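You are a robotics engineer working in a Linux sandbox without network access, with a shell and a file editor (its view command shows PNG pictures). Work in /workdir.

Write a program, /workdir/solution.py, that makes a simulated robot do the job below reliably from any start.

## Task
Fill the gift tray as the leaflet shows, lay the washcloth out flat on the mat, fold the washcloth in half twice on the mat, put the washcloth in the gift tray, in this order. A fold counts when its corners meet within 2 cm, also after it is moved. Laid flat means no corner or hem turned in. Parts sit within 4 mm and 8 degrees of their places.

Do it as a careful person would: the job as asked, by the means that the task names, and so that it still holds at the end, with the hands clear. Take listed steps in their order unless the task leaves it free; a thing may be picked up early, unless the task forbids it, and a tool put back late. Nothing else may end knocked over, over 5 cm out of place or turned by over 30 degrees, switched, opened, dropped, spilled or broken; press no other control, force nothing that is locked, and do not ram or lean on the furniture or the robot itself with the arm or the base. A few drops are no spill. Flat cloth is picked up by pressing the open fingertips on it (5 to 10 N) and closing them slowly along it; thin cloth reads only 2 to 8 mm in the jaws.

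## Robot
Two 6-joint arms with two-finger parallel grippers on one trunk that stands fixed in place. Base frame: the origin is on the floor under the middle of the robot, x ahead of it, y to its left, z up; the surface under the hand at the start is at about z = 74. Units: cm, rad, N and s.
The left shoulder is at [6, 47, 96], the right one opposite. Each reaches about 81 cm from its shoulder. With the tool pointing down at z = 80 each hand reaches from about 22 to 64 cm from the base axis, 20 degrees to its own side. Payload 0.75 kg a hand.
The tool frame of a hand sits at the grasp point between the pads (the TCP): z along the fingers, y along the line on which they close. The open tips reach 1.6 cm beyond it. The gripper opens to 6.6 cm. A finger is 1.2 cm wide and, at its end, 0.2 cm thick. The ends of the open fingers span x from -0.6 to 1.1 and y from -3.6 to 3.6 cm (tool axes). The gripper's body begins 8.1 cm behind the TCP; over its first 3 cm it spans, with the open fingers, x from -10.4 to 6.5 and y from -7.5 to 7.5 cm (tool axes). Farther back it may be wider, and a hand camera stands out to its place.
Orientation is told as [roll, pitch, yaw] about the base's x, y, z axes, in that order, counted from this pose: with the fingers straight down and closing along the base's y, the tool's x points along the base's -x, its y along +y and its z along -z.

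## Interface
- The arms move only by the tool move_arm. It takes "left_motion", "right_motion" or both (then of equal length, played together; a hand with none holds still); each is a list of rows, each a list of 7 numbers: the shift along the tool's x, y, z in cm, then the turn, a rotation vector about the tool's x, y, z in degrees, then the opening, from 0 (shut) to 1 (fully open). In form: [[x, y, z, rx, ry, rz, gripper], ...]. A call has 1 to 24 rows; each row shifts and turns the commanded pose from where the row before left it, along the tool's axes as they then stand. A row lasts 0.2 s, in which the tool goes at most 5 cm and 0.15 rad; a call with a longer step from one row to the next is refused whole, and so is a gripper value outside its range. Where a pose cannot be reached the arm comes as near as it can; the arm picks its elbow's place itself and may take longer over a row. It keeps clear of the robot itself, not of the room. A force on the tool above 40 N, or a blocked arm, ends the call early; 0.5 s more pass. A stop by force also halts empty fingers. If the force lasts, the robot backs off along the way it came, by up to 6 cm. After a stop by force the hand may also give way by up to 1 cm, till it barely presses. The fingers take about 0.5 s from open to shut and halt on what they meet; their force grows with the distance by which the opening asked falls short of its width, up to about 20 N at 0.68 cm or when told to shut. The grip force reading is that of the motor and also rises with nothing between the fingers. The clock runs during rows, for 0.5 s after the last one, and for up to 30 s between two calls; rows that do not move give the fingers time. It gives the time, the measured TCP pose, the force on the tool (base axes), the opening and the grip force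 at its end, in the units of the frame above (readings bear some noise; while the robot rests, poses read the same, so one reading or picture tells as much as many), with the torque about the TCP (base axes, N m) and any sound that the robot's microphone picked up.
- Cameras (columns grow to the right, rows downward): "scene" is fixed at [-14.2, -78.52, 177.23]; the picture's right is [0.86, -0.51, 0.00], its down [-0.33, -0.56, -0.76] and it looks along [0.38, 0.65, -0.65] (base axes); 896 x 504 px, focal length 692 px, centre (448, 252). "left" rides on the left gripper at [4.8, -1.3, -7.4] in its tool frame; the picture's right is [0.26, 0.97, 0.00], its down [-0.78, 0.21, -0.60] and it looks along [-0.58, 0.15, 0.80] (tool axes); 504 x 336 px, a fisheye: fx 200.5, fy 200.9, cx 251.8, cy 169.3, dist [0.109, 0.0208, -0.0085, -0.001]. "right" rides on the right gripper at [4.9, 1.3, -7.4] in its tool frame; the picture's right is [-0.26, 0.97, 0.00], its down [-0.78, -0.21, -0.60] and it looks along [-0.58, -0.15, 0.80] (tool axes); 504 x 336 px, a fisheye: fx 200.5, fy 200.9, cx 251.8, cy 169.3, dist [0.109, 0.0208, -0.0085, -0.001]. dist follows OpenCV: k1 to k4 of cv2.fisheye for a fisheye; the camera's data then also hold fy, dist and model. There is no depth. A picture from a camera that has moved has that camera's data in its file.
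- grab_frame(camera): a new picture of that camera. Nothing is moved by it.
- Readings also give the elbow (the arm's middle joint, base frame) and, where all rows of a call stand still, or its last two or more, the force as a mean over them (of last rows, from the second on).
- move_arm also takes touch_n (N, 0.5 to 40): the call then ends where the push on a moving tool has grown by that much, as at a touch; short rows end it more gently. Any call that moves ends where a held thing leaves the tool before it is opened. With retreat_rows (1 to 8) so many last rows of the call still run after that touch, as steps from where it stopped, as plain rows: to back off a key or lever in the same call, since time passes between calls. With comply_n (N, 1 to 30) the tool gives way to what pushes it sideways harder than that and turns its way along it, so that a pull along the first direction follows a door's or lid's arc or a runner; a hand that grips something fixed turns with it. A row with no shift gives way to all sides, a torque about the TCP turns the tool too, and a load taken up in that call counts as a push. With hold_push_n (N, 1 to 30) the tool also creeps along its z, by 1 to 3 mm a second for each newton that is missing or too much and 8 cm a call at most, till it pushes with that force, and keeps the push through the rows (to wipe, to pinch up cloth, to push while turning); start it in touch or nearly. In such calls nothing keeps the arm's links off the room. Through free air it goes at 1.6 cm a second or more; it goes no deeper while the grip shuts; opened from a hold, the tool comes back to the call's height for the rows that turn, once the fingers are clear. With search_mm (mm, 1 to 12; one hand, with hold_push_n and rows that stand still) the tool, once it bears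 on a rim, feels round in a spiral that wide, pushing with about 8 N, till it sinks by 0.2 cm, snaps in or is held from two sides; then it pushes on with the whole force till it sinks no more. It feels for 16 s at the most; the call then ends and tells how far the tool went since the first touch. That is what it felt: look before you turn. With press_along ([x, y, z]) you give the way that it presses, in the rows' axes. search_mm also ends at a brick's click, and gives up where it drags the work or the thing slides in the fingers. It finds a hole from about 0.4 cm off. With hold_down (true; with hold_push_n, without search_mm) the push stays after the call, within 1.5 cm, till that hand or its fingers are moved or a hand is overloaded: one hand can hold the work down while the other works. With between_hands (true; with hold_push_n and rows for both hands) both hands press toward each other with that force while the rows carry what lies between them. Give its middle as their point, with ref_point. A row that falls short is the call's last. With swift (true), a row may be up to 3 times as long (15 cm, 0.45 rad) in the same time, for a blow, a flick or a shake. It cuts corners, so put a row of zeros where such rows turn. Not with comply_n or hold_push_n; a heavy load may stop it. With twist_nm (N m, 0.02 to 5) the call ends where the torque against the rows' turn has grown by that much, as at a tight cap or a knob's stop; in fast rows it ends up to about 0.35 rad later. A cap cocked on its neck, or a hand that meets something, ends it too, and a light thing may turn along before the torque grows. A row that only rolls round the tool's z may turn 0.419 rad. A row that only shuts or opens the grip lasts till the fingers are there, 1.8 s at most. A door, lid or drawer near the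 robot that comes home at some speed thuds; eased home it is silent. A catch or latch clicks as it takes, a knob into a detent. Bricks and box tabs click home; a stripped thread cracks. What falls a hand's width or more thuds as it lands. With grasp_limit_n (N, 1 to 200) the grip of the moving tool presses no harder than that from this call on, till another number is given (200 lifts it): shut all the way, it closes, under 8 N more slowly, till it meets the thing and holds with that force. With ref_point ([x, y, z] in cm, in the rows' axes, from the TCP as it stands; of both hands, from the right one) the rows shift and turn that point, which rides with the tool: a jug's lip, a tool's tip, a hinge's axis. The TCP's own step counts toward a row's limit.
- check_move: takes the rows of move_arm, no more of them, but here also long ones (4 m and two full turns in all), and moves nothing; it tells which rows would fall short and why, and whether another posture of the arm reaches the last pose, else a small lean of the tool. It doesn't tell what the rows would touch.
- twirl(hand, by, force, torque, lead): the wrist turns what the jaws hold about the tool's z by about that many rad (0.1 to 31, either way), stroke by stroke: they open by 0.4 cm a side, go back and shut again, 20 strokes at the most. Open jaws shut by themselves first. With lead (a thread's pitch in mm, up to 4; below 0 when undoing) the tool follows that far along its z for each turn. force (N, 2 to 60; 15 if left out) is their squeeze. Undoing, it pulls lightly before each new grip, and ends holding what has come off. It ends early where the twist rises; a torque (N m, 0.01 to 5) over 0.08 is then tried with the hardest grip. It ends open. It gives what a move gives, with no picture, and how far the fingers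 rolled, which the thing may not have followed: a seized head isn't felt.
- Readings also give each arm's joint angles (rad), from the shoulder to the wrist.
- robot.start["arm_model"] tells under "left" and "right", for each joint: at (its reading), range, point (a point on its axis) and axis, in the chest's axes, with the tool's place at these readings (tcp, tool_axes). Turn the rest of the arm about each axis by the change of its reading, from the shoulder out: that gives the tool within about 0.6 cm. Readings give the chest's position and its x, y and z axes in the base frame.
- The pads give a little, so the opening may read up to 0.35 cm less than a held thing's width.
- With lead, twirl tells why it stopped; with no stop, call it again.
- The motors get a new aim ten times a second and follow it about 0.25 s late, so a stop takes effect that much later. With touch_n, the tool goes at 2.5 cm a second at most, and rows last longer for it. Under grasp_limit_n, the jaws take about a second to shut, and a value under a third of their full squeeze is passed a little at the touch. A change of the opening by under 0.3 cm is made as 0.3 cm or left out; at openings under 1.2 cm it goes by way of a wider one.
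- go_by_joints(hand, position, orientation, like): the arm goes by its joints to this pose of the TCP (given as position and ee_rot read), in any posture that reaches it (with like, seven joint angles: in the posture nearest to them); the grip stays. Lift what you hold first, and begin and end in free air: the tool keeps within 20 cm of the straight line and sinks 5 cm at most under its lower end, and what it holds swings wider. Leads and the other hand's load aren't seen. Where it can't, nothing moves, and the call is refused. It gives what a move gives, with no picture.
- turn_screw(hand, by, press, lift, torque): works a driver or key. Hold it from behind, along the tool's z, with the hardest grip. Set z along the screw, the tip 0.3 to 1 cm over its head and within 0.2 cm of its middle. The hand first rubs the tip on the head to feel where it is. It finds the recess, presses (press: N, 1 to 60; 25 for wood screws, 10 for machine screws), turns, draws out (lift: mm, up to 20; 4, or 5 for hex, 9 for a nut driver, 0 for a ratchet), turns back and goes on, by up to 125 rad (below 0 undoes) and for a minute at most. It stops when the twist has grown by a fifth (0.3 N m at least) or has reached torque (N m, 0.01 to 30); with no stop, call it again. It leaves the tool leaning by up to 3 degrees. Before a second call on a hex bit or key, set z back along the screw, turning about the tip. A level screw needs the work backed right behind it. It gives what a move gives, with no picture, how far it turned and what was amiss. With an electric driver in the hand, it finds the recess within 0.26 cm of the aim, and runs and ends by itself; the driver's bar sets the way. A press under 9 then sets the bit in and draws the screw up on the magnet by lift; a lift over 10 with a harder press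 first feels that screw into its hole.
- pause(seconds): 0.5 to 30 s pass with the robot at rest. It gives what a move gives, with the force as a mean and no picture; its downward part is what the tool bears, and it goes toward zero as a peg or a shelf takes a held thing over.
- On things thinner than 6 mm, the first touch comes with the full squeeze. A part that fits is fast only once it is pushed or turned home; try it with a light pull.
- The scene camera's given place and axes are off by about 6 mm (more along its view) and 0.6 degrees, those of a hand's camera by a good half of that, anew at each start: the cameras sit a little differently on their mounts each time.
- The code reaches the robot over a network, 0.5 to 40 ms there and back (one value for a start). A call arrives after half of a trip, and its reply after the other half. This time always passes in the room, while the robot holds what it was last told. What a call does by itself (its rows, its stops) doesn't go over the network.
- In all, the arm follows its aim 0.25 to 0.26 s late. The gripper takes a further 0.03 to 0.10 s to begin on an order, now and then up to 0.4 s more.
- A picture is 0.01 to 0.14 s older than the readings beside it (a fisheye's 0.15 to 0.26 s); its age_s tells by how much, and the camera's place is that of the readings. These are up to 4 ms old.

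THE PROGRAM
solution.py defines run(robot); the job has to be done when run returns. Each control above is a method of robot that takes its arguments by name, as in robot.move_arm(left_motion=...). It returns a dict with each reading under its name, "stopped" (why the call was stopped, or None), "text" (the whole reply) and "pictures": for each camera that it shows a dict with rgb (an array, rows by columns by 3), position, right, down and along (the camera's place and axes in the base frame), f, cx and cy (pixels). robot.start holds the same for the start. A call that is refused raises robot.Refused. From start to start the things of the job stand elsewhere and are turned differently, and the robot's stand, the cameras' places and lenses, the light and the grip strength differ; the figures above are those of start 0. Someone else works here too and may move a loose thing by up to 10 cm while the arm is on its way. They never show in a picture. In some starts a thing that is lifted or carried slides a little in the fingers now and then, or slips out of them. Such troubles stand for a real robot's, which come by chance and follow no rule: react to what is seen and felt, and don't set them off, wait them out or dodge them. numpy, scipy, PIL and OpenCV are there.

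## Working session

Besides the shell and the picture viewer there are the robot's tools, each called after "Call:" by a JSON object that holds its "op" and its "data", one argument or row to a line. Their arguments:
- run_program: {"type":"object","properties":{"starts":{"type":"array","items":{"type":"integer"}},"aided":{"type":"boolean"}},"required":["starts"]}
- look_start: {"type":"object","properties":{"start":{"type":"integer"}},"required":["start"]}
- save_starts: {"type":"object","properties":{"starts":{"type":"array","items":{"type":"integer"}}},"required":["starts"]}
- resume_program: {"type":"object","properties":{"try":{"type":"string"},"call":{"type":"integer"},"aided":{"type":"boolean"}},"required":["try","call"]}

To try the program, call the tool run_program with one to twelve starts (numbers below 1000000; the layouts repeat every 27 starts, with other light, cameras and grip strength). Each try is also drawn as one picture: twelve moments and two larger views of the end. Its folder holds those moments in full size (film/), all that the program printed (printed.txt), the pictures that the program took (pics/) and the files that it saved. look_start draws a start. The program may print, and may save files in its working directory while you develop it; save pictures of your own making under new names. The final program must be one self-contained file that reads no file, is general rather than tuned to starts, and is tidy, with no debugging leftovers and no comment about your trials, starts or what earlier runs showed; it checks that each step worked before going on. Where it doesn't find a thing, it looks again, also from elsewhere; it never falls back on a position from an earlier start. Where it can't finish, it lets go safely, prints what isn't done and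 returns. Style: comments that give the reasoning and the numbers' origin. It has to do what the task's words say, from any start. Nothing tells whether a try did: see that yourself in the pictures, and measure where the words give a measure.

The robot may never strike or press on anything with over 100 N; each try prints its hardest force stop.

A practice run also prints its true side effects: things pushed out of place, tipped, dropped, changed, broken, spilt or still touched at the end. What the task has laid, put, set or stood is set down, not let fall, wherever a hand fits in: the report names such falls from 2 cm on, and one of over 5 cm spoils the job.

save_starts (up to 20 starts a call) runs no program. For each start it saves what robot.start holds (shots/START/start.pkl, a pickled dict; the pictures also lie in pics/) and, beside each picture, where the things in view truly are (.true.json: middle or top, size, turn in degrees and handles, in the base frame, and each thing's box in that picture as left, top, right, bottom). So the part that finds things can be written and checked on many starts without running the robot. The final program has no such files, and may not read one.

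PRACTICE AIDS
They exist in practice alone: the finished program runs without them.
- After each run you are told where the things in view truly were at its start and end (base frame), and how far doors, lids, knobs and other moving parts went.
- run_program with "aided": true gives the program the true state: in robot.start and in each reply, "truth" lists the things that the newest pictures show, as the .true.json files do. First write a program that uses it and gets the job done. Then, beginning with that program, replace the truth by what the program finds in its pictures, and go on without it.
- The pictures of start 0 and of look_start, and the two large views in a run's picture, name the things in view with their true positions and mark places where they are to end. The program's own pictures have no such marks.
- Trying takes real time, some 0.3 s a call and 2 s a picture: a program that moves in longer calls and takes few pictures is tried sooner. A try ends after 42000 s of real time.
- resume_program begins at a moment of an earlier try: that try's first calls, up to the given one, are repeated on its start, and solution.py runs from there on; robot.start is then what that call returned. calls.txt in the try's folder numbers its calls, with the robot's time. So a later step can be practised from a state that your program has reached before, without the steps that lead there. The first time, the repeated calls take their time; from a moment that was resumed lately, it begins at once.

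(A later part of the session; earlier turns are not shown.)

```bash
cd /workdir; cat src/a_core.py
```

```text
import copy
import itertools

import cv2
import numpy as np
from scipy.ndimage import gaussian_filter1d, minimum_filter1d
from scipy.optimize import least_squares
from scipy.spatial.distance import cdist

TABLE = 74.0      # height of the table top; all heights are calibrated to it
TIP = 1.6         # the fingertips reach this far beyond the TCP
TIPS = np.array([0.4, 0.0, TIP])   # the middle between their ends, in the tool frame
FULL_OPEN = 6.6   # widest opening of the jaws
AHEAD, UP = np.array([1.0, 0.0, 0.0]), np.array([0.0, 0.0, 1.0])
DOWN_AXES = np.diag([-1.0, 1.0, -1.0])   # tool axes at roll = pitch = yaw = 0


class Trouble(Exception):
    """A step did not work; the text says which."""


class Lost(Trouble):
    """A move, a grasp or a placing failed in a way that is worth another try."""


# ---------------------------------------------------------------------------
# Poses (4 x 4 matrices, cm; angles named yaw or tilt are in degrees)
# ---------------------------------------------------------------------------

def rot(vector):
    return cv2.Rodrigues(np.array(vector, float))[0]


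def rotvec(R):
    axis = np.array([R[2, 1] - R[1, 2], R[0, 2] - R[2, 0], R[1, 0] - R[0, 1]]) / 2
    sin, cos = np.linalg.norm(axis), (np.trace(R) - 1) / 2
    if cos < -0.9:
        return cv2.Rodrigues(np.ascontiguousarray(R))[0].ravel()
    return axis * (np.arctan2(sin, cos) / sin if sin > 1e-12 else 1.0)


def pose(position=(0, 0, 0), R=None):
    M = np.eye(4)
    M[:3, 3] = position
    if R is not None:
        M[:3, :3] = R
    return M


def spin(yaw):
    return rot(UP * np.radians(yaw))


def upright(x, y, z, yaw):
    return pose((x, y, z), spin(yaw))


def yaw_of(M):
    return bearing(M[:2, 0])


def bearing(v):
    return np.degrees(np.arctan2(v[1], v[0]))


def heading(yaw):
    return spin(yaw)[:, 0]


def wrap(angle, period=360.0):
    return (angle + period / 2) % period - period / 2


def unit(v):
    return v / np.maximum(np.linalg.norm(v, axis=-1, keepdims=True), 1e-9)


def norm(v):
    return np.linalg.norm(v, axis=-1)


def inv(M):
    return pose(-M[:3, :3].T @ M[:3, 3], M[:3, :3].T)


def apply(M, points):
    return np.asarray(points, float) @ M[:3, :3].T + M[:3, 3]


def from_six(v):
    return pose(v[:3], rot(v[3:]))


def to_six(M):
    return np.r_[M[:3, 3], rotvec(M[:3, :3])]


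def shifted(M, by):
    return pose(M[:3, 3] + by, M[:3, :3])


def raised(M, height):
    return shifted(M, UP * height)


def orthonormal(R):
    u, _, vt = np.linalg.svd(R)
    return u @ vt


def camera_pose(picture):
    axes = np.c_[picture["right"], picture["down"], picture["along"]]
    return pose(picture["position"], orthonormal(axes))


# ---------------------------------------------------------------------------
# Arms
# ---------------------------------------------------------------------------

JOINTS = [0, 1, 3, 4, 5, 6]   # the third of the seven readings is a dummy
HAND_LENGTH = 20.0            # wrist centre to TCP, from the arm model
WRIST_REACH = 59.3            # upper arm 30.6 + forearm 30, less a bend of the elbow
ELBOW_LIMIT = 2.47            # the arm silently stays short of bends over about 2.53 rad
# Friction and gravity leave each joint this far from its aim (rad) after a move
# up (1) or down (-1) its range. They are first values; each arm refines them.
JOINT_LAG = {1: (-0.006, 0.002, 0.0, -0.005, -0.004, -0.008), -1: (0.006, 0.022, 0.02, 0.005, 0.006, 0.008)}
# The robot keeps these corners of the hand (fingers, rail, camera, back; tool
# axes) off its base plate. They and the limits come from check_move's answers.
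HAND_CORNERS = np.array([[x, side * y, z] for side in (1, -1) for x, y, z in (
    (1.5, 3.6, 1.6), (2.2, 4.9, -1.0), (-1.6, 4.9, -1.0), (3.3, 7.4, -4.2), (-3.4, 7.4, -4.2), (6.6, 1.5, -6.4),
    (-9.8, 2.0, -9.5))])
PLATE_FRONT, PLATE_TOP = 18.7, 84.5


class Arm:
    """Kinematics and state of one arm.

    The readings come from the motors and are off by constant joint offsets.
    `nominal` maps joints to the pose that the robot reports and is commanded
    in; `true` maps them to where the hand really is, once calibrated.
    """

    def __init__(self, name, start):
        model = start["arm_model"][name]
        chest = np.array(start["chest position"])
        self.name = name
        self.side = 1 if name == "left" else -1
        self.rest = np.array(model["at"])[JOINTS]
        self.range = np.array(model["range"])[JOINTS]
        self.points = np.array(model["point"])[JOINTS] + chest
        self.axes = unit(np.array(model["axis"])[JOINTS])
        self.home = pose(model["tcp"] + chest, orthonormal(np.array(model["tool_axes"]).T))
        self.shoulder = self.points[1]
        self.errors = np.zeros(18)   # joint offsets, camera mount, arm base
        self.lag = {way: np.array(lag) for way, lag in JOINT_LAG.items()}
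        self.opening, self.view = 1.0, None
        self.read(start)
        self.lose_aim()
        self.mounts = [to_six(inv(self.nominal(self.q)) @ camera_pose(start["pictures"][name]))]

    def read(self, reply):
        roll, pitch, yaw = reply[self.name + "_ee_rot"]
        R = rot([0, 0, yaw]) @ rot([0, pitch, 0]) @ rot([roll, 0, 0]) @ DOWN_AXES
        # The pose is told to 0.1 mm, the joints only to 1 mrad: refine them.
        joints = np.array(reply[self.name + "_joint angles"])[JOINTS]
        self.q = self.invert(pose(reply[self.name + "_position"], R), joints)
        self.force = np.array(reply[self.name + "_contact_force"])
        self.width = reply[self.name + "_gripper_width"]
        self.squeeze = reply[self.name + "_gripper_force"]

    def chain(self, q):
        """Tool pose and its Jacobian by the product of the joints' turns."""
        M, axes, points = np.eye(4), [], []
        for axis, point, angle in zip(self.axes, self.points, q - self.rest):
            axes.append(M[:3, :3] @ axis)
            points.append(apply(M, point))
            R = rot(axis * angle)
            M = M @ pose(point - R @ point, R)
        M = M @ self.home
        return M, np.vstack([np.cross(axes, M[:3, 3] - np.array(points)).T, np.array(axes).T])

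    def nominal(self, q):
        return self.chain(q)[0]

    def invert(self, target, q):
        """Damped Newton steps from q to the joints of a nominal pose."""
        scale = np.r_[1, 1, 1, [HAND_LENGTH] * 3]
        for _ in range(40):
            M, J = self.chain(q)
            miss = scale * np.r_[target[:3, 3] - M[:3, 3], rotvec(target[:3, :3] @ M[:3, :3].T)]
            if np.abs(miss).max() < 1e-3:
                break
            J = J * scale[:, None]
            step = np.linalg.solve(J.T @ J + 0.05 * np.eye(6), J.T @ miss)
            q = q + step / max(1.0, np.abs(step).max() / 0.4)
        return q

    def base(self, errors):
        return pose(self.shoulder) @ from_six(errors[12:]) @ pose(-self.shoulder)

    def true(self, q, errors=None):
        errors = self.errors if errors is None else errors
        return self.base(errors) @ self.nominal(q + errors[:6])

    def mount(self, errors=None):
        """True pose of the camera in the tool frame."""
        errors = self.errors if errors is None else errors
        return from_six(errors[6:12]) @ self.told_mount()

    def told_mount(self):
        return from_six(np.mean(self.mounts, axis=0))

    @property
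    def tool(self):
        return self.true(self.q)

    pose = tool

    def solve(self, target, reach=WRIST_REACH):
        """Joints (elbow up, wrist unflipped) for a true pose, or None."""
        target = inv(self.base(self.errors)) @ target
        wrist = target[:3, 3] - HAND_LENGTH * target[:3, 2] - self.shoulder
        if norm(wrist) > reach:
            return None
        azimuth = np.radians(bearing(wrist))
        q = np.array([azimuth * self.axes[0, 2], 0.3, 1.4, 0.0, 1.2, 0.0])
        sideways = self.nominal(q)[:3, :2].T @ target[:3, 0]
        q[5] = np.arctan2(sideways[1], sideways[0]) * np.sign(self.axes[5] @ self.home[:3, 2])
        q = self.invert(target, q)
        if norm(to_six(inv(self.nominal(q)) @ target)) > 0.02:
            return None
        q = q - self.errors[:6]
        q[5] = wrap(q[5], 2 * np.pi)
        inside = (q > self.range[:, 0] + 0.05) & (q < self.range[:, 1] - 0.05)
        # A nearly straight wrist would make the forearm spin: keep it bent.
        return q if inside.all() and q[4] > 0.15 and abs(q[3]) < 1.4 else None

    def meets_plate(self, M):
        x, y, z = apply(M, HAND_CORNERS).T
        # The arms' own feet stand on the plate and are taller.
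        wall = np.where(np.abs(np.abs(y) - abs(self.shoulder[1])) < 12, PLATE_TOP + 6, PLATE_TOP)
        return ((x < PLATE_FRONT) & (z < wall)).any()

    def can(self, *poses):
        """Whether the arm reaches all these poses with some room to spare."""
        for M in poses:
            q = None if self.meets_plate(M) else self.solve(M, WRIST_REACH - 0.5)
            if q is None or q[2] > ELBOW_LIMIT:
                return False
        return True

    def azimuth(self, point):
        return bearing(np.asarray(point)[:2] - self.shoulder[:2])

    def hand(self, point, yaw, tilt=0.0, lean=None, held=(0, 0, 0)):
        """Tool pose with its point `held` at a place: fingers down and the camera
        looking along yaw, then tilted so that the fingers point toward the
        direction lean (away from the shoulder, if none is given)."""
        lean = self.azimuth(point) if lean is None else lean
        R = rot(np.radians(tilt) * heading(lean - 90)) @ spin(yaw) @ DOWN_AXES
        return pose(np.array(point) - R @ held, R)

    def leaning(self, M, held=(0, 0, 0)):
        """A pose, tilted about a point of the tool as far as the arm needs to reach it."""
        point = apply(M, held)
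        for tilt in np.radians(np.arange(0, 70, 2)):
            R = rot(tilt * heading(self.azimuth(point) - 90)) @ M[:3, :3]
            if norm(point - R @ held - HAND_LENGTH * R[:, 2] - self.shoulder) < WRIST_REACH - 1.5:
                break
        return pose(point - R @ held, R)

    def reaching(self, point, yaw, tilt=0.0, held=(0, 0, 0)):
        return self.leaning(self.hand(point, yaw, tilt, None, held), held)

    def viewing(self, point, distance, yaw, tilt=0.0, ahead=8.0):
        """A pose from which the camera sees a point so many degrees ahead of the
        fingers' direction. The fingers leave -8 to 18 degrees free."""
        for more in range(int(tilt), 75, 3):
            M = self.hand(point, yaw, more)
            sight = rot([0, -np.radians(ahead), 0])[:, 2]
            M[:3, 3] = point - M[:3, :3] @ (distance * sight + self.mount()[:3, 3])
            if self.can(M):
                return M
        return None

    def lose_aim(self):
        """Rows count from the robot's aim, which is unknown at first and after a
        stop or a push. The next long free move shows it again."""
        self.aim, self.lost_aim = self.q - (self.lag[1] + self.lag[-1]) / 2, True

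    def aim_for(self, q, q_from):
        """The aim that friction turns into the joints q, coming from q_from."""
        ways = [q - q_from > 0.002, q - q_from < -0.002]
        return q - np.select(ways, [self.lag[1], self.lag[-1]], self.q - self.aim)

    def learn(self, turned):
        """After a free move, joints that slid show their lag, or else the aim."""
        slid = np.abs(turned) > 0.03
        surplus = (self.q - self.aim - np.where(turned > 0, self.lag[1], self.lag[-1])) * slid
        if self.lost_aim or np.abs(surplus).max() > 0.04:
            self.aim, self.lost_aim = self.aim + surplus, slid.sum() < 5
        else:
            for way in self.lag:
                self.lag[way] += 0.25 * surplus * (np.sign(turned) == way)


def eased(count):
    """Shares of a path after each of so many rows, slower at both ends."""
    middle = np.arange(count) + 0.5
    steps = np.minimum(1.0, np.minimum(middle, count - middle) / 1.5)
    return np.cumsum(steps) / steps.sum()


class Body:
    """Both arms: motion, grip and pictures."""

    def __init__(self, robot):
        self.robot = robot
        self.left, self.right = self.arms = [Arm(name, robot.start) for name in ("left", "right")]
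        self.moved = False
        self.table_colour = {}

    def call(self, control, **arguments):
        try:
            reply = getattr(self.robot, control)(**arguments)
        except self.robot.Refused as refusal:
            raise Trouble(f"{control} was refused: {refusal}") from None
        for arm in self.arms:
            arm.read(reply)
        self.moved = control != "pause"
        return reply

    def pause(self, seconds=0.5):
        self.call("pause", seconds=seconds)

    @staticmethod
    def line(arm, start, end, count):
        """Rows for a straight way of the TCP. The orientation follows the
        joints, so that the wrist turns the way that its range allows."""
        first, last = arm.nominal(start), arm.nominal(end)
        rows, before = [], first
        for share in eased(count):
            M = arm.nominal(start + share * (end - start))
            M[:3, 3] = first[:3, 3] + share * (last[:3, 3] - first[:3, 3])
            rows.append(to_six(inv(before) @ M))
            before = M
        return np.array(rows)

    def play(self, aims, speed=20.0, openings=None, **options):
        """Runs the arms together through their lists of aims; False if stopped."""
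        rows = {arm: [] for arm in aims}
        for leg in range(len(next(iter(aims.values())))):
            for count in itertools.count(1):
                lines = [self.line(arm, ([arm.aim] + way)[leg], way[leg], count) for arm, way in aims.items()]
                steps = np.vstack(lines)
                # A row lasts 0.2 s and may turn by 0.15 rad.
                if norm(steps[:, :3]).max() <= speed * 0.2 and norm(steps[:, 3:]).max() <= 0.145:
                    break
            for arm, steps in zip(aims, lines):
                rows[arm].extend(steps)
        for arm, way in aims.items():
            if openings and arm in openings:
                arm.opening = float(np.clip(openings[arm] / FULL_OPEN, 0, 1))
            rows[arm] = [[*map(float, row[:3]), *map(float, np.degrees(row[3:])), arm.opening]
                         for row in rows[arm]]
            arm.aim = way[-1]
        for first in range(0, len(rows[arm]), 24):
            motions = {arm.name + "_motion": rows[arm][first:first + 24] for arm in aims}
            reply = self.call("move_arm", **motions, **options)
            if reply["stopped"] or "out of reach" in reply["text"]:
                for arm in aims:
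                    arm.lose_aim()
                return False
        return True

    def move_both(self, paths, speed=20.0, openings=None, free=True, **options):
        """Moves hands through lists of true poses; False if stopped on the way.
        `free` says that nothing but a light load acts on the hands at the end."""
        aims, last_start = {}, {}
        for arm, path in paths.items():
            joints = [arm.solve(M, WRIST_REACH + 0.7) for M in path]
            if any(q is None for q in joints):
                raise Lost(f"the {arm.name} hand cannot reach {path[-1][:3, 3].round()}")
            aims[arm] = [arm.aim_for(q, before) for q, before in zip(joints, [arm.q] + joints)]
            last_start[arm] = ([arm.q] + joints)[-2]
        arrived = self.play(aims, speed, openings, **options)
        if arrived and free:
            for arm in paths:
                arm.learn(arm.q - last_start[arm])
        return arrived

    def move(self, arm, *path, speed=20.0, opening=None, **options):
        return self.move_both({arm: path}, speed, None if opening is None else {arm: opening}, **options)

    def creep(self, arm, target, point=(0, 0, 0), within=0.12, tries=3):
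        """Corrects a pose in free air till a point of the tool is where the target
        has it. Every move scatters by about 1 mm, so less is a matter of luck."""
        def miss():
            return norm((apply(arm.tool, point) - apply(target, point)) * (1, 1, 0.5))

        for _ in range(tries):
            if miss() < within:
                break
            self.move(arm, target, speed=5.0)
        return miss()

    def push(self, arm, force, rows, opening=None, **options):
        """Presses straight down with a force for so many rows; then, if an
        opening is given, the jaws go to it while the push lasts."""
        motion = [[0.0] * 6 + [arm.opening]] * rows
        if opening is not None:
            arm.opening = opening / FULL_OPEN
            motion += [[0.0] * 6 + [arm.opening]] * 2
        reply = self.call("move_arm", **{arm.name + "_motion": motion}, hold_push_n=force,
                          press_along=(-arm.tool[2, :3]).tolist(), **options)
        arm.lose_aim()
        return reply

    def grip(self, arms, opening, limit=200):
        """Sets the jaws of one or two hands; the second row lets them settle."""
        arms = arms if isinstance(arms, (list, tuple)) else [arms]
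        for arm in arms:
            arm.opening = float(np.clip(opening / FULL_OPEN, 0, 1))
        motions = {arm.name + "_motion": [[0.0] * 6 + [arm.opening]] * 2 for arm in arms}
        self.call("move_arm", **motions, grasp_limit_n=limit)

    def look(self, arm):
        """A picture from a hand, with the calibrated pose of its camera."""
        if self.moved:
            self.pause()   # pictures are 0.26 s old, and the arm trails by as much
        picture = self.robot.grab_frame(camera=arm.name)["pictures"][arm.name]
        told = camera_pose(picture)
        if len(arm.mounts) < 6:
            arm.mounts.append(to_six(inv(arm.nominal(arm.q)) @ told))
        arm.q = arm.invert(told @ inv(arm.told_mount()), arm.q)
        view = View(picture, arm.tool @ arm.mount(), arm)
        if arm.name not in self.table_colour:
            self.table_colour[arm.name] = view.find_table_colour()
        view.balance(self.table_colour[arm.name])
        arm.view = view
        return view
```

```bash
cd /workdir; cat src/i_fold.py
```

```text
# ---------------------------------------------------------------------------
# Folding the cloth
# ---------------------------------------------------------------------------

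# The half that comes to lie on top has the shorter way, so the first fold's line lies a little
# nearer to it, and it slants by half of SKEW, since moving a fold moves its edge twice as far.
FOLD_SHIFT, FOLD_SKEW = -0.5, 0.55


def middles_of(corners):
    return (corners + np.roll(corners, 1, axis=0)) / 2


class Folder(Spreader):
    """The first fold is made by pinching the cloth on the fold's line and lifting it, so that
    both halves hang down equally long, and laying it down trailing. That leaves a strip across
    the mat, open toward the robot. The second fold lays its near end on its far one."""

    def __init__(self, robot):
        super().__init__(robot)
        self.cloth_at, self.held, self.misses = None, [], 0
        self.chance = np.random.default_rng(0)
        self.layers, self.open_corners = None, []

    def easiest_pinch(self, arm, point, closing, opening=PINCH):
        """Of the two yaws that close along a direction, the one that rolls the wrist less,
        if it can; the other leaves little roll for the moves that follow."""
        azimuth = arm.azimuth(point)
        yaws = sorted((azimuth + wrap(bearing(closing) + turn - azimuth) for turn in (90, -90)), key=lambda yaw: abs(yaw - azimuth))
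        found = ((self.pinch_pose(arm, point, yaw, opening), yaw) for yaw in yaws)
        return next(((M, yaw) for M, yaw in found if M is not None), None)

    def still_there(self, view, corners):
        """Whether a picture shows the cloth's edges within 0.8 cm of a figure's sides."""
        x, y, z, dx, dy, _ = polyline(corners, 1.0).T
        points, outward = np.c_[x, y, z], 0.8 * np.c_[dy, -dx, 0 * z]
        shown = (view.at(view.clear, points + outward) > 0.99) & (view.at(view.clear, points - outward) > 0.99)
        right = view.at(view.mask("cloth"), points - outward) - view.at(view.mask("cloth"), points + outward) > 0.5
        say("still there", shown.sum(), right[shown].mean() if shown.any() else None)
        return shown.any() and right[shown].mean() > 0.6

    def pinch_on(self, targets, corners, opening=PINCH, depth=PRESS):
        self.go({arm: [self.above(arm, M)] for arm, M in targets.items()}, openings={arm: opening for arm in targets})
        if not self.still_there(self.look(next(iter(targets))), corners):
            raise Lost("the washcloth is no longer where it was")
        return self.press_and_close(targets, depth)

    def side_pinches(self, corners):
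        """Poses and yaws for pinching both side hems on the line of the first fold, or None."""
        middles, plan = middles_of(corners), {}
        for arm in self.arms:
            k = np.argmax(arm.side * middles[:, 1])
            inward = unit(middles[k - 2] - middles[k])
            shift = FOLD_SHIFT + (FOLD_SKEW if arm is self.folding_arm() else -FOLD_SKEW)
            point = np.r_[(middles[k] + 1.5 * inward + shift * AHEAD)[:2], MAT_TOP + CLOTH_LAYER]
            plan[arm] = self.easiest_pinch(arm, point, np.cross(inward, UP))
        return plan if all(plan.values()) else None

    def take_sides(self, corners):
        """Pinches both side hems; returns the middle, span, swing and yaws of the hold."""
        plan = self.side_pinches(corners)
        self.pinch_on({arm: M for arm, (M, _) in plan.items()}, corners)
        if min(arm.width for arm in self.arms) < CLOTH_LAYER:
            raise Lost("a hand missed the washcloth")
        left, right = (tips_of(M) for M, _ in plan.values())
        return (left + right) / 2, norm(left - right), wrap(bearing(left - right) - 90), {arm: yaw for arm, (_, yaw) in plan.items()}

    def slide(self, corners):
        """Slides the flat cloth to its place; it is stiff enough to be pushed."""
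        middle, span, swing, yaws = self.take_sides(corners)
        self.cloth_at, self.held = self.cloth_centre(), []
        start = self.abreast(middle + 0.7 * UP, span, swing, yaws)
        end = self.abreast(self.cloth_at + 0.9 * UP, span, 0, {arm: yaw - swing for arm, yaw in yaws.items()})
        self.go({arm: start[arm] + end[arm] for arm in self.arms}, 5, free=False)
        self.release(self.arms)

    def spread(self):
        """Returns the corners of the cloth, once it lies flat on the mat."""
        best, stalled, slides = 0.0, 0, 0
        for _ in range(30):
            outline = self.find_cloth()
            corners = outline.box()[0]
            flat = self.lies_flat(outline) and self.side_pinches(corners)
            if flat and self.on_mat(corners):
                return corners
            best, stalled = (outline.area, 0) if outline.area > best + 30 else (best, stalled + 1)
            try:
                slides = slides + 1 if flat and slides < 2 else 0
                if slides:
                    self.slide(corners)
                else:
                    self.lay_again(outline, outline.tips(), stalled > 3 and best < 780)
                    self.misses = 0
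                    if stalled > 3:
                        best, stalled = 0.0, 0
            except Lost as reason:
                say("LOST", reason)
                self.put_down()
        raise Trouble("the washcloth could not be laid out flat")

    def folding_arm(self):
        """The hand that makes the second fold, from its own side."""
        return self.nearest(self.mat[:3, 3])

    def fold_once(self, corners):
        middle, span, swing, yaws = self.take_sides(corners)
        length = CLOTH_SIDE / 2 - PINCH / 2
        lifts = [self.abreast(middle + height * UP, span, swing, yaws) for height in (3, length + 3)]
        self.go({arm: lifts[0][arm] + lifts[1][arm] for arm in self.arms}, 12, free=False)
        # The strip ends as near to the folding hand as the mat and the robot's plate allow.
        x, y = self.mat[:2, 3]
        end = np.array([max(44, x - 2.5), np.clip(6.5 * self.folding_arm().side, y - 3.2, y + 3.2), MAT_TOP])
        holds = {arm: (arm.side * span / 2 * heading(90), yaws[arm] - swing) for arm in self.arms}
        self.cloth_at = end - 6 * AHEAD
        self.go(self.lay_paths(holds, end, AHEAD, length, 7), 12, free=False)
        self.release(self.arms, AHEAD)

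    # ---- seeing how the corners lie

    def in_sight(self, eye, points):
        """For each of some points, whether none of the known things hides it."""
        frames = [(inv(thing.pose), part.solid) for thing in self.known() for part in thing.shape.parts]
        return np.all([entry(apply(M, eye), apply(M, points) - apply(M, eye), solid) > 1 for M, solid in frames], axis=0)

    def eyeing(self, arm, eye, corner):
        """A pose with the camera at a place and a corner in free view, or None. Corners
        float by up to 3.5 cm, and the hand stays above that."""
        around = np.array([corner.at(*offset) for offset in itertools.product((-3.5, 1), (-3.5, 1), (0, 3))])
        lens, found = arm.mount()[:3, 3], []
        leans = itertools.product((15, 30, 45), (bearing(corner.point - eye), arm.azimuth(eye)))
        for (tilt, lean), yaw in itertools.product([(0, 0), *leans], range(0, 360, 20)):
            M = arm.hand(eye, yaw, tilt, lean, lens)
            if apply(M, HAND_CORNERS)[:, 2].min() > corner.point[2] + 4.5:
                view = arm.view.moved_to(M)
                if view.at(view.clear, around).min() > 0.99:
                    # The lens is sharpest in the middle, and turning the wrist takes time.
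                    turn = norm(rotvec(M[:3, :3].T @ arm.tool[:3, :3]))
                    found.append((norm(view.project(corner.point) - view.centre) / 100 + tilt / 60 + turn / 2, len(found), M))
        return next((M for _, _, M in sorted(found) if arm.can(M) and self.clear_of_things(raised(M, -1), FULL_OPEN)), None)

    def glance(self, arms, corner, offset):
        """A picture of a corner from an offset, by the first hand that can take it, or None.
        The eye comes nearer, and then looks more steeply, where the reach or the tray is in its way."""
        edges = [corner.at(*point, 0.3) for point in ((0, 0), (-2.5, 0), (0, -2.5))]
        for slant, arm, scale in itertools.product(((1, 1), (1, 0.5), (0.5, 1), (0.5, 0.5)), arms, (1, 0.7)):
            eye = corner.at(*scale * np.r_[slant, 1] * offset)
            M = self.eyeing(arm, eye, corner) if not any(offset[:2]) or self.in_sight(eye, edges).all() else None
            if M is not None:
                self.travel(arm, M, FULL_OPEN)
                return self.look(arm)
        return None

    def inspect(self, corner, offsets):
        """Looks at a corner from above and then from low down, for the guesses to be fitted to."""
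        arms = sorted(self.arms, key=lambda arm: -arm.side * corner.point[1])
        view = self.glance(arms, corner, (0, 0, 18))
        if view is None:
            raise Lost("the washcloth's corners are out of sight")
        sights = [corner.follow(view)]
        views = [self.glance(arms, corner, (*offset, 14)) for offset in offsets]
        self.layers.sights[corner.stage] = sights + list(filter(None, map(corner.sight, filter(None, views))))

    def measure(self, stages, way, out, length):
        """Finds the folded cloth, checks its size and notes its open corners, which are
        to face `out`, and along `way` or, at the strip's near end, against it."""
        outline = self.find_cloth()
        corners = outline.box()[0]
        sides = corners - np.roll(corners, 1, axis=0)
        R = spin(np.average([wrap(bearing(side) - bearing(way), 90) for side in sides], weights=norm(sides)))
        way, out = R @ way, R @ out
        self.open_corners = []
        for stage in stages:
            first = -way if stage == NEAR_END else way
            self.open_corners.append(Corner(stage, self.ground(corners[np.argmax(corners @ (first + out))]), first, out))
        size = np.ptp(outline.points @ np.c_[way, out], axis=0)
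        say("size", size, round(outline.area), bearing(way).round())
        # The corners' spread of up to 2 cm adds to a side, and the bulge of a fold takes 1 cm off.
        if np.abs(size - (length + 0.7, CLOTH_SIDE / 2 + 0.7)).max() > 2.3 or outline.area < 0.8 * size.prod():
            raise Lost("the washcloth is not folded in half")
        return outline

    def judge(self, least):
        self.layers.sift()
        say("odds", self.layers.odds())
        if self.layers.odds() < least:
            raise Lost("the washcloth's corners do not meet")

    def check_strip(self, least):
        self.layers = Layers(self.chance)
        self.measure((FAR_END, NEAR_END), -self.folding_arm().side * heading(90), -AHEAD, CLOTH_SIDE)
        for corner in self.open_corners:
            self.inspect(corner, ((0, -16), (0, 14)))
        self.judge(least)

    def check_packet(self, stage, way, out, least):
        """Seen from inside, the top corner stands out most; from outside, the bottom one."""
        outline = self.measure((stage,), way, out, CLOTH_SIDE / 2)
        if not (self.in_tray(outline.points) if stage == IN_TRAY else self.on_mat(outline.points)):
            raise Lost("the washcloth does not lie in its place")
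        self.inspect(*self.open_corners, [(offset, offset) for offset in (-11, -20, 8, 17)])
        self.judge(least)

    # ---- the second fold

    @staticmethod
    def scooping(arm, point, inward, tilt, yaw=None):
        """A pose whose jaws close along a direction, with the fingers tilted that way."""
        if yaw is None:
            yaw = arm.azimuth(point) + wrap(bearing(inward) + 90 - arm.azimuth(point), 180)
        return arm.leaning(arm.hand(point, yaw, tilt, bearing(inward), TIPS), TIPS)

    @staticmethod
    def bearing_down(arm, M, opening):
        """A pose lowered till the lower fingertip presses on the mat with about 10 N. Against
        a table the arm gives 1 cm to 22 N at 45 cm from its shoulder, and to 10 N at 58 cm."""
        lowest = apply(M, [[x, side * opening / 2, TIP] for x in (-0.1, 0.9) for side in (1, -1)])[:, 2].min()
        depth = np.clip(0.45 * (norm((M[:3, 3] - arm.shoulder)[:2]) / 45) ** 3, 0.35, 0.9)
        return raised(M, MAT_TOP - depth - lowest)

    def fold_again(self):
        """Scoops up both layers at the strip's near end, with the outer finger on the mat, and
        lays them on the far end. All is measured from the middle between a corner's layers."""
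        arm, (far, near), opening, tilt = self.folding_arm(), self.open_corners, 4.6, 11
        other, way, out = self.other(arm), far.first, far.second
        self.rise(arm)
        self.go({arm: [self.scooping(arm, near.at(-2, -2, 12), way, 0)], other: [other.viewing(far.point, 30, -other.side * 60, 12, 5)]},
                openings={arm: opening, other: FULL_OPEN})
        start = self.layers.middle(near, self.look(arm))
        point = start + (opening / 2 - 1.17) * way - 4.86 * out
        M = self.scooping(arm, point, way, tilt)
        self.stage("before", start=start, d=way, h=-out)
        self.go({arm: [raised(M, 3.0)]}, 15)
        self.go({arm: [raised(M, 2.0)]}, 5)
        self.go({arm: [self.bearing_down(arm, M, opening)]}, 4, free=False)
        self.stage("pressed")
        self.grip(arm, 0)
        self.go({arm: [self.scooping(arm, point + way + 4.5 * UP, way, tilt)]}, 8)
        self.stage("lifted")
        if arm.width < 1.5 * CLOTH_LAYER:
            raise Lost("the pinch did not take both layers")
        # The pinch has drawn the strip along by about 2 cm.
        far.point = far.at(-2, 0, 0)
        goal = self.layers.middle(far, self.look(other))
        self.stage("goal", goal=goal)
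        self.make_way(other, pose(goal))
        # The pinched part unrolls by 4 cm when it is let go, and by less from a thick, short pinch.
        end = goal - (4.08 - 3.3 * max(0.0, arm.width - 0.7)) * way - 4.67 * out
        arc = [self.scooping(arm, end + along * way + height * UP, way, 0)
               for along, height in ((-16.8, 7.5), (-11.3, 10), (-4.8, 9), (-1.4, 5.7), (0, 2.6))]
        self.go({arm: arc[:-1]}, 9)
        self.go({arm: arc[-1:]}, 5)
        self.stage("down")
        self.cloth_at, self.open_corners = far.at(-7.5, -7.5, 0), [far]
        self.release([arm], way, 3.5)
        self.stage("released")
        return way, out

    def unfold(self):
        """Lays the folded cloth out anew, by its top layer at the open corners."""
        corners, self.open_corners, self.held = self.open_corners, [], []
        outline = self.find_cloth()
        tips = [tip for tip in outline.tips() if any(norm(tip.point - corner.point) < 5 for corner in corners)]
        if tips and outline.area < 0.65 * CLOTH_SIDE ** 2:
            self.lay_again(outline, tips, layers=4 // len(corners))

    def stage(self, *a, **k):
        pass
```

```bash
cd /workdir; cat src/h_layers.py; cat src/h_spread.py
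```

```text
# ---------------------------------------------------------------------------
# How the corners of the folded cloth lie on one another
# ---------------------------------------------------------------------------

NEAR_END, FAR_END, ON_MAT, IN_TRAY = range(4)   # both ends of the strip, then the packet in two places
# The layers of a fold lie 0.6 cm apart, so the second fold leaves the inner one pi * 0.6 =
# 1.9 cm too long. A slant of the first fold moves half of that to the strip's other end.
# For that the upper layer stands out by this much at the near end, and short at the far one.
SKEW = np.array([1.1, -1.0])
FACING = np.array([heading(angle)[:2] for angle in (12, 34, 56, 78)])


class Corner:
    """An open corner of the folded cloth: the point of the floor where its outermost
    edges cross, and the two directions that they face."""

    def __init__(self, stage, point, first, second):
        self.stage, self.point, self.first, self.second = stage, point, first, second
        self.axes = np.c_[first, second, UP]

    def at(self, *offset):
        return self.point + self.axes @ offset

    def edge(self, view):
        """The points of a picture's outline round the corner, in its axes; None if they are hidden."""
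        outline = Outline([view], (self.point[:2] - 11, self.point[:2] + 11), self.point[2], 0.08)
        spots = ((outline.points - self.point) @ self.axes)[:, :2]
        own = norm(spots - spots[spots.sum(1).argmax()]) < 3
        return spots[own] if outline.area > 20 and outline.real[own].all() else None

    def follow(self, view):
        """Moves the point to where a picture from above shows it; returns that sight."""
        spots = self.edge(view)
        if spots is None or norm(spots.max(0)) > 5:
            raise Lost("the washcloth is no longer where it was")
        self.point = self.at(*spots.max(0), 0)
        return (view.eye - self.point) @ self.axes, ((spots - spots.max(0)) @ FACING.T).max(0)

    def sight(self, view):
        """The camera's place, and how far out it sees the cloth reach in some directions."""
        spots = self.edge(view)
        return None if spots is None else ((view.eye - self.point) @ self.axes, (spots @ FACING.T).max(0))


class Layers:
    """The layers of plain cloth cannot be told apart in a picture, but its outline is seen to
    1 mm, and a slanted view shifts high corners against low ones. So many guesses are drawn from
    the way that folds scatter, and each wanders till it fits the outlines that have been seen."""

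    def __init__(self, chance):
        self.chance, self.sights = chance, {}
        self.luck = chance.normal(size=(200, 31))

    @staticmethod
    def corners(luck):
        """For each stage the corners of all guesses, from the lowest layer up, in a Corner's axes."""
        wild = np.sinh(0.5 * luck) / 0.5   # big slips are less rare than a bell curve has them
        skew = SKEW + 0.7 * wild[:, :2]
        slide = (skew[:, :1] - skew[:, 1:]) / 3 + 0.35 * wild[:, 2:3] + 0.2 * wild[:, 3:5]
        near, far = np.c_[-slide[:, 0], skew[:, 0]], np.c_[slide[:, 1], skew[:, 1]]
        upper, lower = near + (1.75, -0.5) + 0.3 * wild[:, 5:7], far + 0.12 * wild[:, 7:9]
        packet = np.stack([-lower, lower, upper, -upper], 1) / 2
        packet[:, 2:] += 0.5 * wild[:, None, 9:11]
        carried = packet + 0.28 * wild[:, 11:19].reshape(-1, 4, 2)
        places = np.hstack([np.stack([0 * near, near, 0 * far, far], 1), packet, carried])
        # Corners that do not lie on the floor float: by so much, give or take so much.
        usual, spread = np.array([(0.1, 0.4), (1.0, 0.7)] * 2 + [(0.1, 0.4), (0.7, 0.3), (1.1, 0.75), (2.3, 0.6)] * 2).T
        stages = np.split(np.dstack([places, np.maximum(0.3, usual + spread * luck[:, 19:])]), (2, 4, 8), axis=1)
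        return [stage - stage.max(1, keepdims=True) * (1, 1, 0) for stage in stages]

    @staticmethod
    def misses(corners, sight):
        """How much farther than the guesses a picture shows the cloth to reach."""
        eye, reach = sight
        shadows = eye[:2] + (corners - eye)[..., :2] * eye[2] / (eye[2] - corners[..., 2:])
        return reach - (shadows @ FACING.T).max(1)

    def misfit(self, luck):
        """Minus the log of each guess's likelihood. A shift of all corners together is free."""
        total, stages = 0.0, self.corners(luck)
        for stage, sights in self.sights.items():
            misses = np.stack([self.misses(stages[stage], sight) for sight in sights], 1)
            misses -= misses.mean(1, keepdims=True) @ FACING @ np.linalg.pinv(FACING)
            total = total + 4 * np.log1p((misses ** 2).mean(2) / 0.16 ** 2).sum(1)
        return total

    def sift(self):
        """Metropolis steps that keep the bell curve of the luck, at first with a lenient misfit."""
        misfit, shape = self.misfit(self.luck), self.luck.shape
        for leniency in np.maximum(np.geomspace(8, 0.125, 900), 1):
            share = self.chance.uniform(size=shape) ** 2 * (self.chance.uniform(size=shape) < 0.12)
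            luck = np.sqrt(1 - share ** 2) * self.luck + share * self.chance.normal(size=shape)
            new = self.misfit(luck)
            better = new - misfit < leniency * self.chance.exponential(size=len(luck))
            self.luck[better], misfit[better] = luck[better], new[better]

    def middle(self, corner, view):
        """The point of the floor under the mean of a corner's layers, by a new picture from above."""
        corners = self.corners(self.luck)[corner.stage]
        shift = np.linalg.pinv(FACING) @ self.misses(corners, corner.follow(view)).mean(0)
        return corner.at(*corners.mean((0, 1))[:2] + shift, 0)

    def odds(self):
        """The share of the guesses in which all corners meet within 2 cm, at every stage."""
        places = [corners[..., :2] for corners in self.corners(self.luck)]
        return np.all([norm(stage[:, None] - stage[:, :, None]).max((1, 2)) < 2 for stage in places], axis=0).mean()


# ---------------------------------------------------------------------------
# Laying the cloth out flat
# ---------------------------------------------------------------------------

CLOTH_LAYER = 0.25   # one layer, as the jaws read it
HOVER = 11.0         # from this height the camera sees 4 cm round the fingertips' aim
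PRESS = 0.8          # the arm gives by 1 cm to 8 N, so an aim this deep presses with 6 N
PINCH = 4.0          # the opening before a pinch; it takes up about half as much cloth


def tips_of(M):
    return apply(M, TIPS)


def level(v):
    return np.asarray(v) * (1, 1, 0)


class Pinch:
    """A way to pinch a tip: the hand's yaw and pose, how far inside the tip it aims,
    and how many layers lie there."""

    def __init__(self, tip, yaw, inset, layers, tool, cost):
        self.tip, self.yaw, self.inset, self.layers, self.tool, self.cost = tip, yaw, inset, layers, tool, cost


class Spreader(Packer):
    """Cloth that hangs from two points has true corners lowest, and they come to lie
    free when it is laid down trailing. Hung from two neighbouring corners it is a flat
    sheet. So it is laid again and again, from the two tips that look most like these."""

    def cloth_centre(self):
        """Where the flat cloth is to lie: wholly on the mat, and else between the arms
        and 42 cm ahead, so that its near corners are clear of the robot's plate."""
        x, y = self.mat[:2, 3]
        return np.array([np.clip(42, x - 2.8, x + 2.4), np.clip(0, y - 3, y + 3), MAT_TOP])

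    def clear_of_things(self, M, opening):
        """Inside the tray, whose place is known to 1 mm, the fingers may come nearer to things."""
        margin = 0.25 if self.in_tray(tips_of(M)) else 0.8
        return not self.clashes(M, hand_solids(opening, margin), self.obstacles())

    def in_tray(self, points):
        """Whether points lie in the tray's free part, or at most over its walls."""
        return (np.abs(apply(inv(self.things[TRAY].pose), points) - CLOTH_PLACE)[..., :2] < TRAY.size[0] / 2).all()

    def hands_meet(self, tools):
        """Whether the hands come within 2 cm, along the line between them, if one or both go to new poses."""
        left, right = (tools.get(arm, arm.tool) for arm in self.arms)
        across = unit(level((left - right)[:3, 3]))
        return (apply(left, HAND_CORNERS) @ across).min() - (apply(right, HAND_CORNERS) @ across).max() < 2

    def go(self, paths, speed=25.0, **options):
        if not self.move_both(paths, speed, **options):
            raise Lost("a hand was stopped on its way")

    # ---- looking

    def see_cloth(self):
        """Pictures of the cloth's last place, from more sides till all its outline is seen."""
        centre, views = np.r_[self.cloth_at[:2], MAT_TOP], []
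        arms = [arm for arm in self.arms if arm.side * centre[1] > -22]
        for arm in self.arms:
            self.rise(arm)
            if arm not in arms:
                self.make_way(arm, pose(centre))
        for turn, ahead in ((90, 0), (0, -10), (0, 9)):
            poses = {arm: arm.viewing(centre + (ahead, 8 * arm.side * (len(arms) - 1), 0), 38, -arm.side * turn, 15, 7)
                     for arm in arms}
            poses = {arm: M for arm, M in poses.items() if M is not None}
            if poses:
                self.go({arm: [M] for arm, M in poses.items()}, openings={arm: FULL_OPEN for arm in poses})
                views += [self.look(arm) for arm in poses]
                outline = Outline(views, ((14, centre[1] - 32), (72, centre[1] + 32)))
                if len(views) > 1 and outline.real.all():
                    break
        return outline if views else None

    def find_cloth(self):
        """The cloth's outline. If it isn't where it was left, the whole table is searched."""
        for turn in (0, 60, None):
            outline = self.see_cloth()
            # Even heaped or folded twice it covers some 200 square cm.
            if outline and outline.area > 100 and outline.real.mean() > 0.8:
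                self.cloth_at = outline.middle
                return outline
            if turn is not None:
                self.cloth_at = Outline(self.survey(turn), self.area()).middle
        raise Trouble("the washcloth was not found")

    def on_mat(self, corners):
        return np.abs(apply(inv(self.mat), corners)[:, :2]).max() < MAT_HALF

    def lies_flat(self, outline):
        """A corner that is turned in strays from the square, and a hem shortens two sides."""
        corners, stray = outline.box()
        sides = norm(corners - np.roll(corners, 1, axis=0))
        say("flat?", sides, round(stray, 2), round(outline.area), corners[:, :2].ravel())
        return outline.real.mean() > 0.9 and stray < 0.9 and np.abs(sides - CLOTH_SIDE).max() < 1.2

    # ---- pinching

    def pinch_pose(self, arm, point, yaw, opening=PINCH):
        """The most upright pose with the fingertips on a point, or None. Both have to
        touch, so the hand may lean only about the line along which they close."""
        for tilt in sorted(range(-42, 43, 6), key=abs):
            M = Grip(point + UP * 0.6 * abs(np.sin(np.radians(tilt))), yaw + 90, 0, opening, tilt).tool
            if arm.can(M, raised(M, -PRESS), self.above(arm, M)) and self.clear_of_things(raised(M, 0.4), opening):
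                # The wrist needs some roll left for the moves that follow.
                return M if abs(arm.solve(M)[5]) < 2.75 else None
        return None

    @staticmethod
    def above(arm, M):
        return arm.leaning(backed(M, HOVER))

    def ground(self, point, layers=0):
        """The place under a point on the mat, the table or the tray's floor, or on cloth that lies there."""
        floor = TABLE + TRAY_FLOOR if self.in_tray(point) else self.floor(point)
        return np.r_[point[:2], floor + layers * CLOTH_LAYER]

    def pinches(self, arm, tip, layers=1):
        """The ways in which a hand can pinch a tip, best first. Closing along the tip's
        direction, one finger stays outside and the other draws the tip up between them.
        Closing across it, both have to stand on the cloth. After a miss they aim farther in.
        Of several layers they take the top one alone, if both stand well inside its edges."""
        found = []
        for turn in range(-180, 180, 30):
            across = abs(np.sin(np.radians(turn)))
            yaw, inset = bearing(tip.outward) + 90 + turn, 0.5 + 1.6 * across ** 2 + min(self.misses, 2)
            inset = inset if layers == 1 else 4.5 + across
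            M = self.pinch_pose(arm, self.ground(tip.point - inset * tip.outward, layers), yaw)
            if M is not None:
                yaw = arm.azimuth(tip.point) + wrap(yaw - arm.azimuth(tip.point))
                found.append(Pinch(tip, yaw, inset, layers, M, 0.5 * across ** 2 + lean_of(M) / 120))
        return sorted(found, key=lambda pinch: pinch.cost)

    def press_and_close(self, targets, depth=PRESS):
        """Presses open fingertips on the cloth and shuts them; returns where they came down."""
        self.go({arm: [backed(M, 1.6)] for arm, M in targets.items()}, 15)
        self.go({arm: [backed(M, 0.9)] for arm, M in targets.items()}, 5)
        self.go({arm: [raised(M, -depth)] for arm, M in targets.items()}, 4, free=False)
        places = {arm: tips_of(arm.tool) for arm in targets}
        forces = [arm.force.copy() for arm in targets]
        self.grip(list(targets), 0)
        say("pinch", *[f"{arm.name} off {places[arm] - tips_of(M)} F {f} w {arm.width} lean {lean_of(M):.0f}" for (arm, M), f in zip(targets.items(), forces)])
        return places

    def take_tip(self, arm, pinch):
        """From above a tip: sees where it now is, and pinches it."""
        before = pinch.tip
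        outline = Outline([self.look(arm)], (before.point[:2] - 11, before.point[:2] + 11))
        # The other hand's pinch draws the cloth along by up to 4 cm. A mere hem is the last choice.
        found = [(norm(tip.point - before.point) + extra, tip) for extra, tips in ((0, outline.tips()), (3.5, outline.hems(0.6)))
                 for tip in tips if tip.outward @ before.outward > 0.5]
        distance, tip = min(found, key=lambda pair: pair[0], default=(np.inf, None))
        if distance > 5.5:
            raise Lost("the cloth's tip is no longer where it was")
        say("tip moved", (tip.point - before.point)[:2], np.round(tip.angles))
        M = self.pinch_pose(arm, self.ground(tip.point - pinch.inset * tip.outward, pinch.layers), pinch.yaw)
        if M is None:
            options = [option for option in self.pinches(arm, tip, pinch.layers) if not self.hands_meet({arm: option.tool})]
            if not options:
                raise Lost("the cloth's tip is out of reach")
            M, pinch.yaw = options[0].tool, options[0].yaw
            self.go({arm: [self.above(arm, M)]})
        self.press_and_close({arm: M})
        if arm.width < CLOTH_LAYER / 2:
            self.misses += 1
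            raise Lost(f"the {arm.name} hand missed the cloth")
        return tips_of(M)

    # ---- carrying

    @staticmethod
    def carrying(arm, point, yaw):
        """The most upright pose with the fingertips at a point, or as near as the plate allows."""
        M = arm.reaching(point, yaw, 0, TIPS)
        while arm.meets_plate(shifted(M, -0.5 * AHEAD)):
            M = shifted(M, 0.5 * AHEAD)
        return M

    def lay_paths(self, holds, end, way, length, drag):
        """Paths that lay down cloth which hangs so long, with the hands ending round a point.
        `holds` gives each hand's offset and yaw. The hands advance by `drag` more than they sink,
        most of it while the lowest hem lands, so that it is swept back and not turned under."""
        steps = ((-length - drag, length + 2.5), (2.5 - length - drag / 3, length - 2.5), (-3, 3.2), (0, 1.0))
        return {arm: [self.carrying(arm, end + offset + along * way + height * UP, yaw) for along, height in steps]
                for arm, (offset, yaw) in holds.items()}

    def feasible(self, paths):
        return all(arm.can(*path) and all(self.clear_of_things(M, 3.0) for M in path[-2:]) for arm, path in paths.items())

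    def release(self, arms, way=np.zeros(3), opening=3.0):
        """Opens the jaws and draws them off the way that the pinched part should fall."""
        self.grip(arms, opening)
        paths = {arm: [arm.leaning(shifted(arm.tool, way + height * UP), TIPS) for height in (2.5, 11)] for arm in arms}
        for arm, path in paths.items():
            if not arm.can(*path):
                path[:] = [backed(arm.tool, distance) for distance in (2.5, 11)]
        self.move_both(paths, 12)

    def put_down(self):
        """After a mishap, lowers whatever cloth the hands hold to the mat before they let go."""
        arms, centre, paths = [arm for arm in self.arms if arm.opening == 0], self.cloth_centre()[:2], {}
        for arm in arms:
            point = tips_of(arm.tool)
            path = [self.carrying(arm, (*np.clip(point[:2], centre - (8, 14), centre + (8, 14)), z), -arm.side * 45)
                    for z in (point[2], MAT_TOP + 3)]
            if self.busy(arm) and point[2] > MAT_TOP + 5 and arm.can(*path):
                paths[arm] = path
        if paths:
            self.move_both(paths, 12)
        if arms:
            self.cloth_at = np.mean([tips_of(arm.tool) for arm in arms], axis=0)
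            self.release(arms)

    # ---- laying it out with one hand

    def lane(self, arm):
        """Paths for trailing the cloth from one corner, 40 cm long, across free ground
        where both hands can reach it and as near to its place on the mat as that allows."""
        points, choices = self.obstacles()[::5, :2], []
        goal = self.cloth_centre()
        for x, y, turn in itertools.product((38, 41), np.arange(-12, 13, 3), (15, 30, 45)):
            way = heading(-arm.side * (90 + turn))
            end = np.array([x, y, MAT_TOP]) + 19 * way
            # The cloth is narrow at the hand, and 12 cm to either side farther back.
            room = min(cdist([(end - back * way)[:2]], points).min() - width for back, width in ((0, 4), (15, 11), (27, 12), (39, 5)))
            choices.append((abs(y - goal[1] / 2) + turn / 10 + 3 * max(0.0, -room) + max(0.0, 31 - end[0]), len(choices), end, way))
        for _, _, end, way in sorted(choices):
            paths = self.lay_paths({arm: (0, -arm.side * 45)}, end, way, 37.5, 2)
            if self.feasible(paths):
                return paths, end, way
        raise Trouble("there is no room to lay the washcloth down")

    def lay_from_one(self, arm, pinch):
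        paths, end, way = self.lane(arm)
        self.make_way(self.other(arm), pose((0, -arm.side * 30, 0)))
        self.go({arm: [self.above(arm, pinch.tool)]}, openings={arm: PINCH})
        point = self.take_tip(arm, pinch)
        # Straight up at first, so that the cloth is not dragged over its neighbours.
        heights = (3, 24, 41) if self.in_tray(point) else (3, 24)
        self.go({arm: [self.carrying(arm, point + UP * height, pinch.yaw) for height in heights]}, 15)
        self.cloth_at, self.held = end - 19 * way, [end]
        self.go(paths, 16)
        self.release([arm], way)

    # ---- laying it out with both hands

    def pair_score(self, outline, first, second):
        """How much two tips look like neighbouring corners that have not just been tried."""
        distance = norm(first.point - second.point)
        crooked = min(sum(outline.bulge(a.index, b.index)) for a, b in ((first, second), (second, first)))
        hem = np.exp(-((distance - 29) / 3) ** 2 - (crooked / 3.5) ** 2)
        tried = sum(any(norm(tip.point - point) < 6 for point in self.held) for tip in (first, second))
        return (first.squareness + second.squareness + hem - 0.08 * max(0.0, 25 - distance, distance - 31)
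                - (0, 0.15, 1.5)[tried])

    def best_pair(self, outline, tips, options):
        """Pinches for both hands, or None. The tips are to end side by side, and a hand that
        turns against that swing would leave a twist in the cloth."""
        best, chosen = 0.0, None
        pairs = [(self.pair_score(outline, left, right), left, right) for left, right in itertools.permutations(tips, 2)
                 if 19 < norm(left.point - right.point) < 38 and (left.point - right.point)[1] > -6]
        for score, left, right in sorted(pairs, key=lambda pair: -pair[0]):
            swing = wrap(90 - bearing(left.point - right.point))
            if score <= best:
                break
            for pinches in itertools.product(options(self.left, left), options(self.right, right)):
                twists = sum(abs(pinch.yaw + swing + 90 * arm.side) > 90 for arm, pinch in zip(self.arms, pinches))
                value = score - sum(pinch.cost for pinch in pinches) / 2 - 0.25 * twists - abs(swing) / 400
                if value > best and not self.hands_meet({arm: pinch.tool for arm, pinch in zip(self.arms, pinches)}):
                    best, chosen = value, pinches
        say("pair", round(best, 2), *[f"{p.tip.point[:2]} sq {p.tip.squareness:.2f} cost {p.cost:.2f}" for p in chosen or ()])
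        return chosen

    def abreast(self, middle, span, swing=0.0, yaws=None):
        """Both hands side by side round a point, their line turned by so many degrees."""
        return {arm: [self.carrying(arm, middle + arm.side * span / 2 * heading(90 + swing),
                                    yaws[arm] if yaws else -45 * arm.side)] for arm in self.arms}

    def span(self):
        return norm(tips_of(self.left.tool) - tips_of(self.right.tool))

    def stretch(self, middle, span):
        """Draws the hands apart till they fall short by 0.8 cm, which takes 3 N."""
        while span < 33 and self.span() > span - 0.8:
            span = max(span + 2.0, 23.0)
            self.go(self.abreast(middle, span), 8, free=False)
            say("stretch", round(span, 1), round(self.span(), 2), self.left.force, self.right.force, self.left.width, self.right.width)
        return self.span() - 0.2

    def lay_from_two(self, pinches):
        pinches, points = dict(zip(self.arms, pinches)), {}
        self.go({arm: [self.above(arm, pinch.tool)] for arm, pinch in pinches.items()}, openings={arm: PINCH for arm in pinches})
        self.held = [pinch.tip.point for pinch in pinches.values()]
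        # The tip that is harder to reach comes first, before it is drawn farther away.
        for arm, pinch in sorted(pinches.items(), key=lambda item: -lean_of(item[1].tool)):
            points[arm] = self.take_tip(arm, pinch)
            # A little slack lets the other pinch draw the cloth its way.
            slack = 1.2 * unit(pinches[self.other(arm)].tip.point - points[arm])
            self.go({arm: [self.carrying(arm, points[arm] + slack + 3 * UP, pinch.yaw)]}, 10)
        line = level(points[self.left] - points[self.right])
        centre, span, swing = self.cloth_centre(), norm(line) - 1.2, wrap(bearing(line) - 90)
        start, top = sum(points.values()) / 2, centre + (-18, 0, 34)
        halfway = self.abreast((start + top) / 2 + 4 * UP, span, swing / 2,
                               {arm: (pinch.yaw - 45 * arm.side) / 2 for arm, pinch in pinches.items()})
        self.go({arm: halfway[arm] + path for arm, path in self.abreast(top, min(span, 33)).items()}, 16)
        span = self.stretch(top, min(span, 33))
        way = AHEAD
        holds = {arm: (arm.side * span / 2 * heading(90), -45 * arm.side) for arm in self.arms}
        # The pinches have taken up 2.4 cm of the cloth.
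        length = CLOTH_SIDE - 2.4
        end = centre + (length - CLOTH_SIDE / 2) * way
        self.cloth_at, self.held = centre, [end + offset + 2 * way for offset, _ in holds.values()]
        self.go(self.lay_paths(holds, end, way, length, 5), 14, free=False)
        self.release(self.arms, way)

    def lay_again(self, outline, tips, afresh=False, layers=1):
        """Lays the cloth down anew: from two of some tips if it can, or else from one.
        `afresh` asks for one that is no corner, since cloth that hangs from there opens."""
        known = {}

        def options(arm, tip):
            if (arm, tip.index) not in known:
                known[arm, tip.index] = self.pinches(arm, tip, layers)
            return known[arm, tip.index]

        pair = None if afresh else self.best_pair(outline, tips, options)
        if pair:
            return self.lay_from_two(pair)
        tips = tips + outline.hems(8)
        for tip in sorted(tips, key=lambda tip: self.chance.uniform(0, 0.3 + self.misses) + tip.squareness * (1 if afresh else -1)):
            for arm in sorted(self.arms, key=lambda arm: -arm.side * tip.point[1]):
                if options(arm, tip):
                    say("one hand", arm.name, tip.point[:2], round(tip.squareness, 2))
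                    return self.lay_from_one(arm, options(arm, tip)[0])
        raise Trouble("the washcloth lies out of reach")
```

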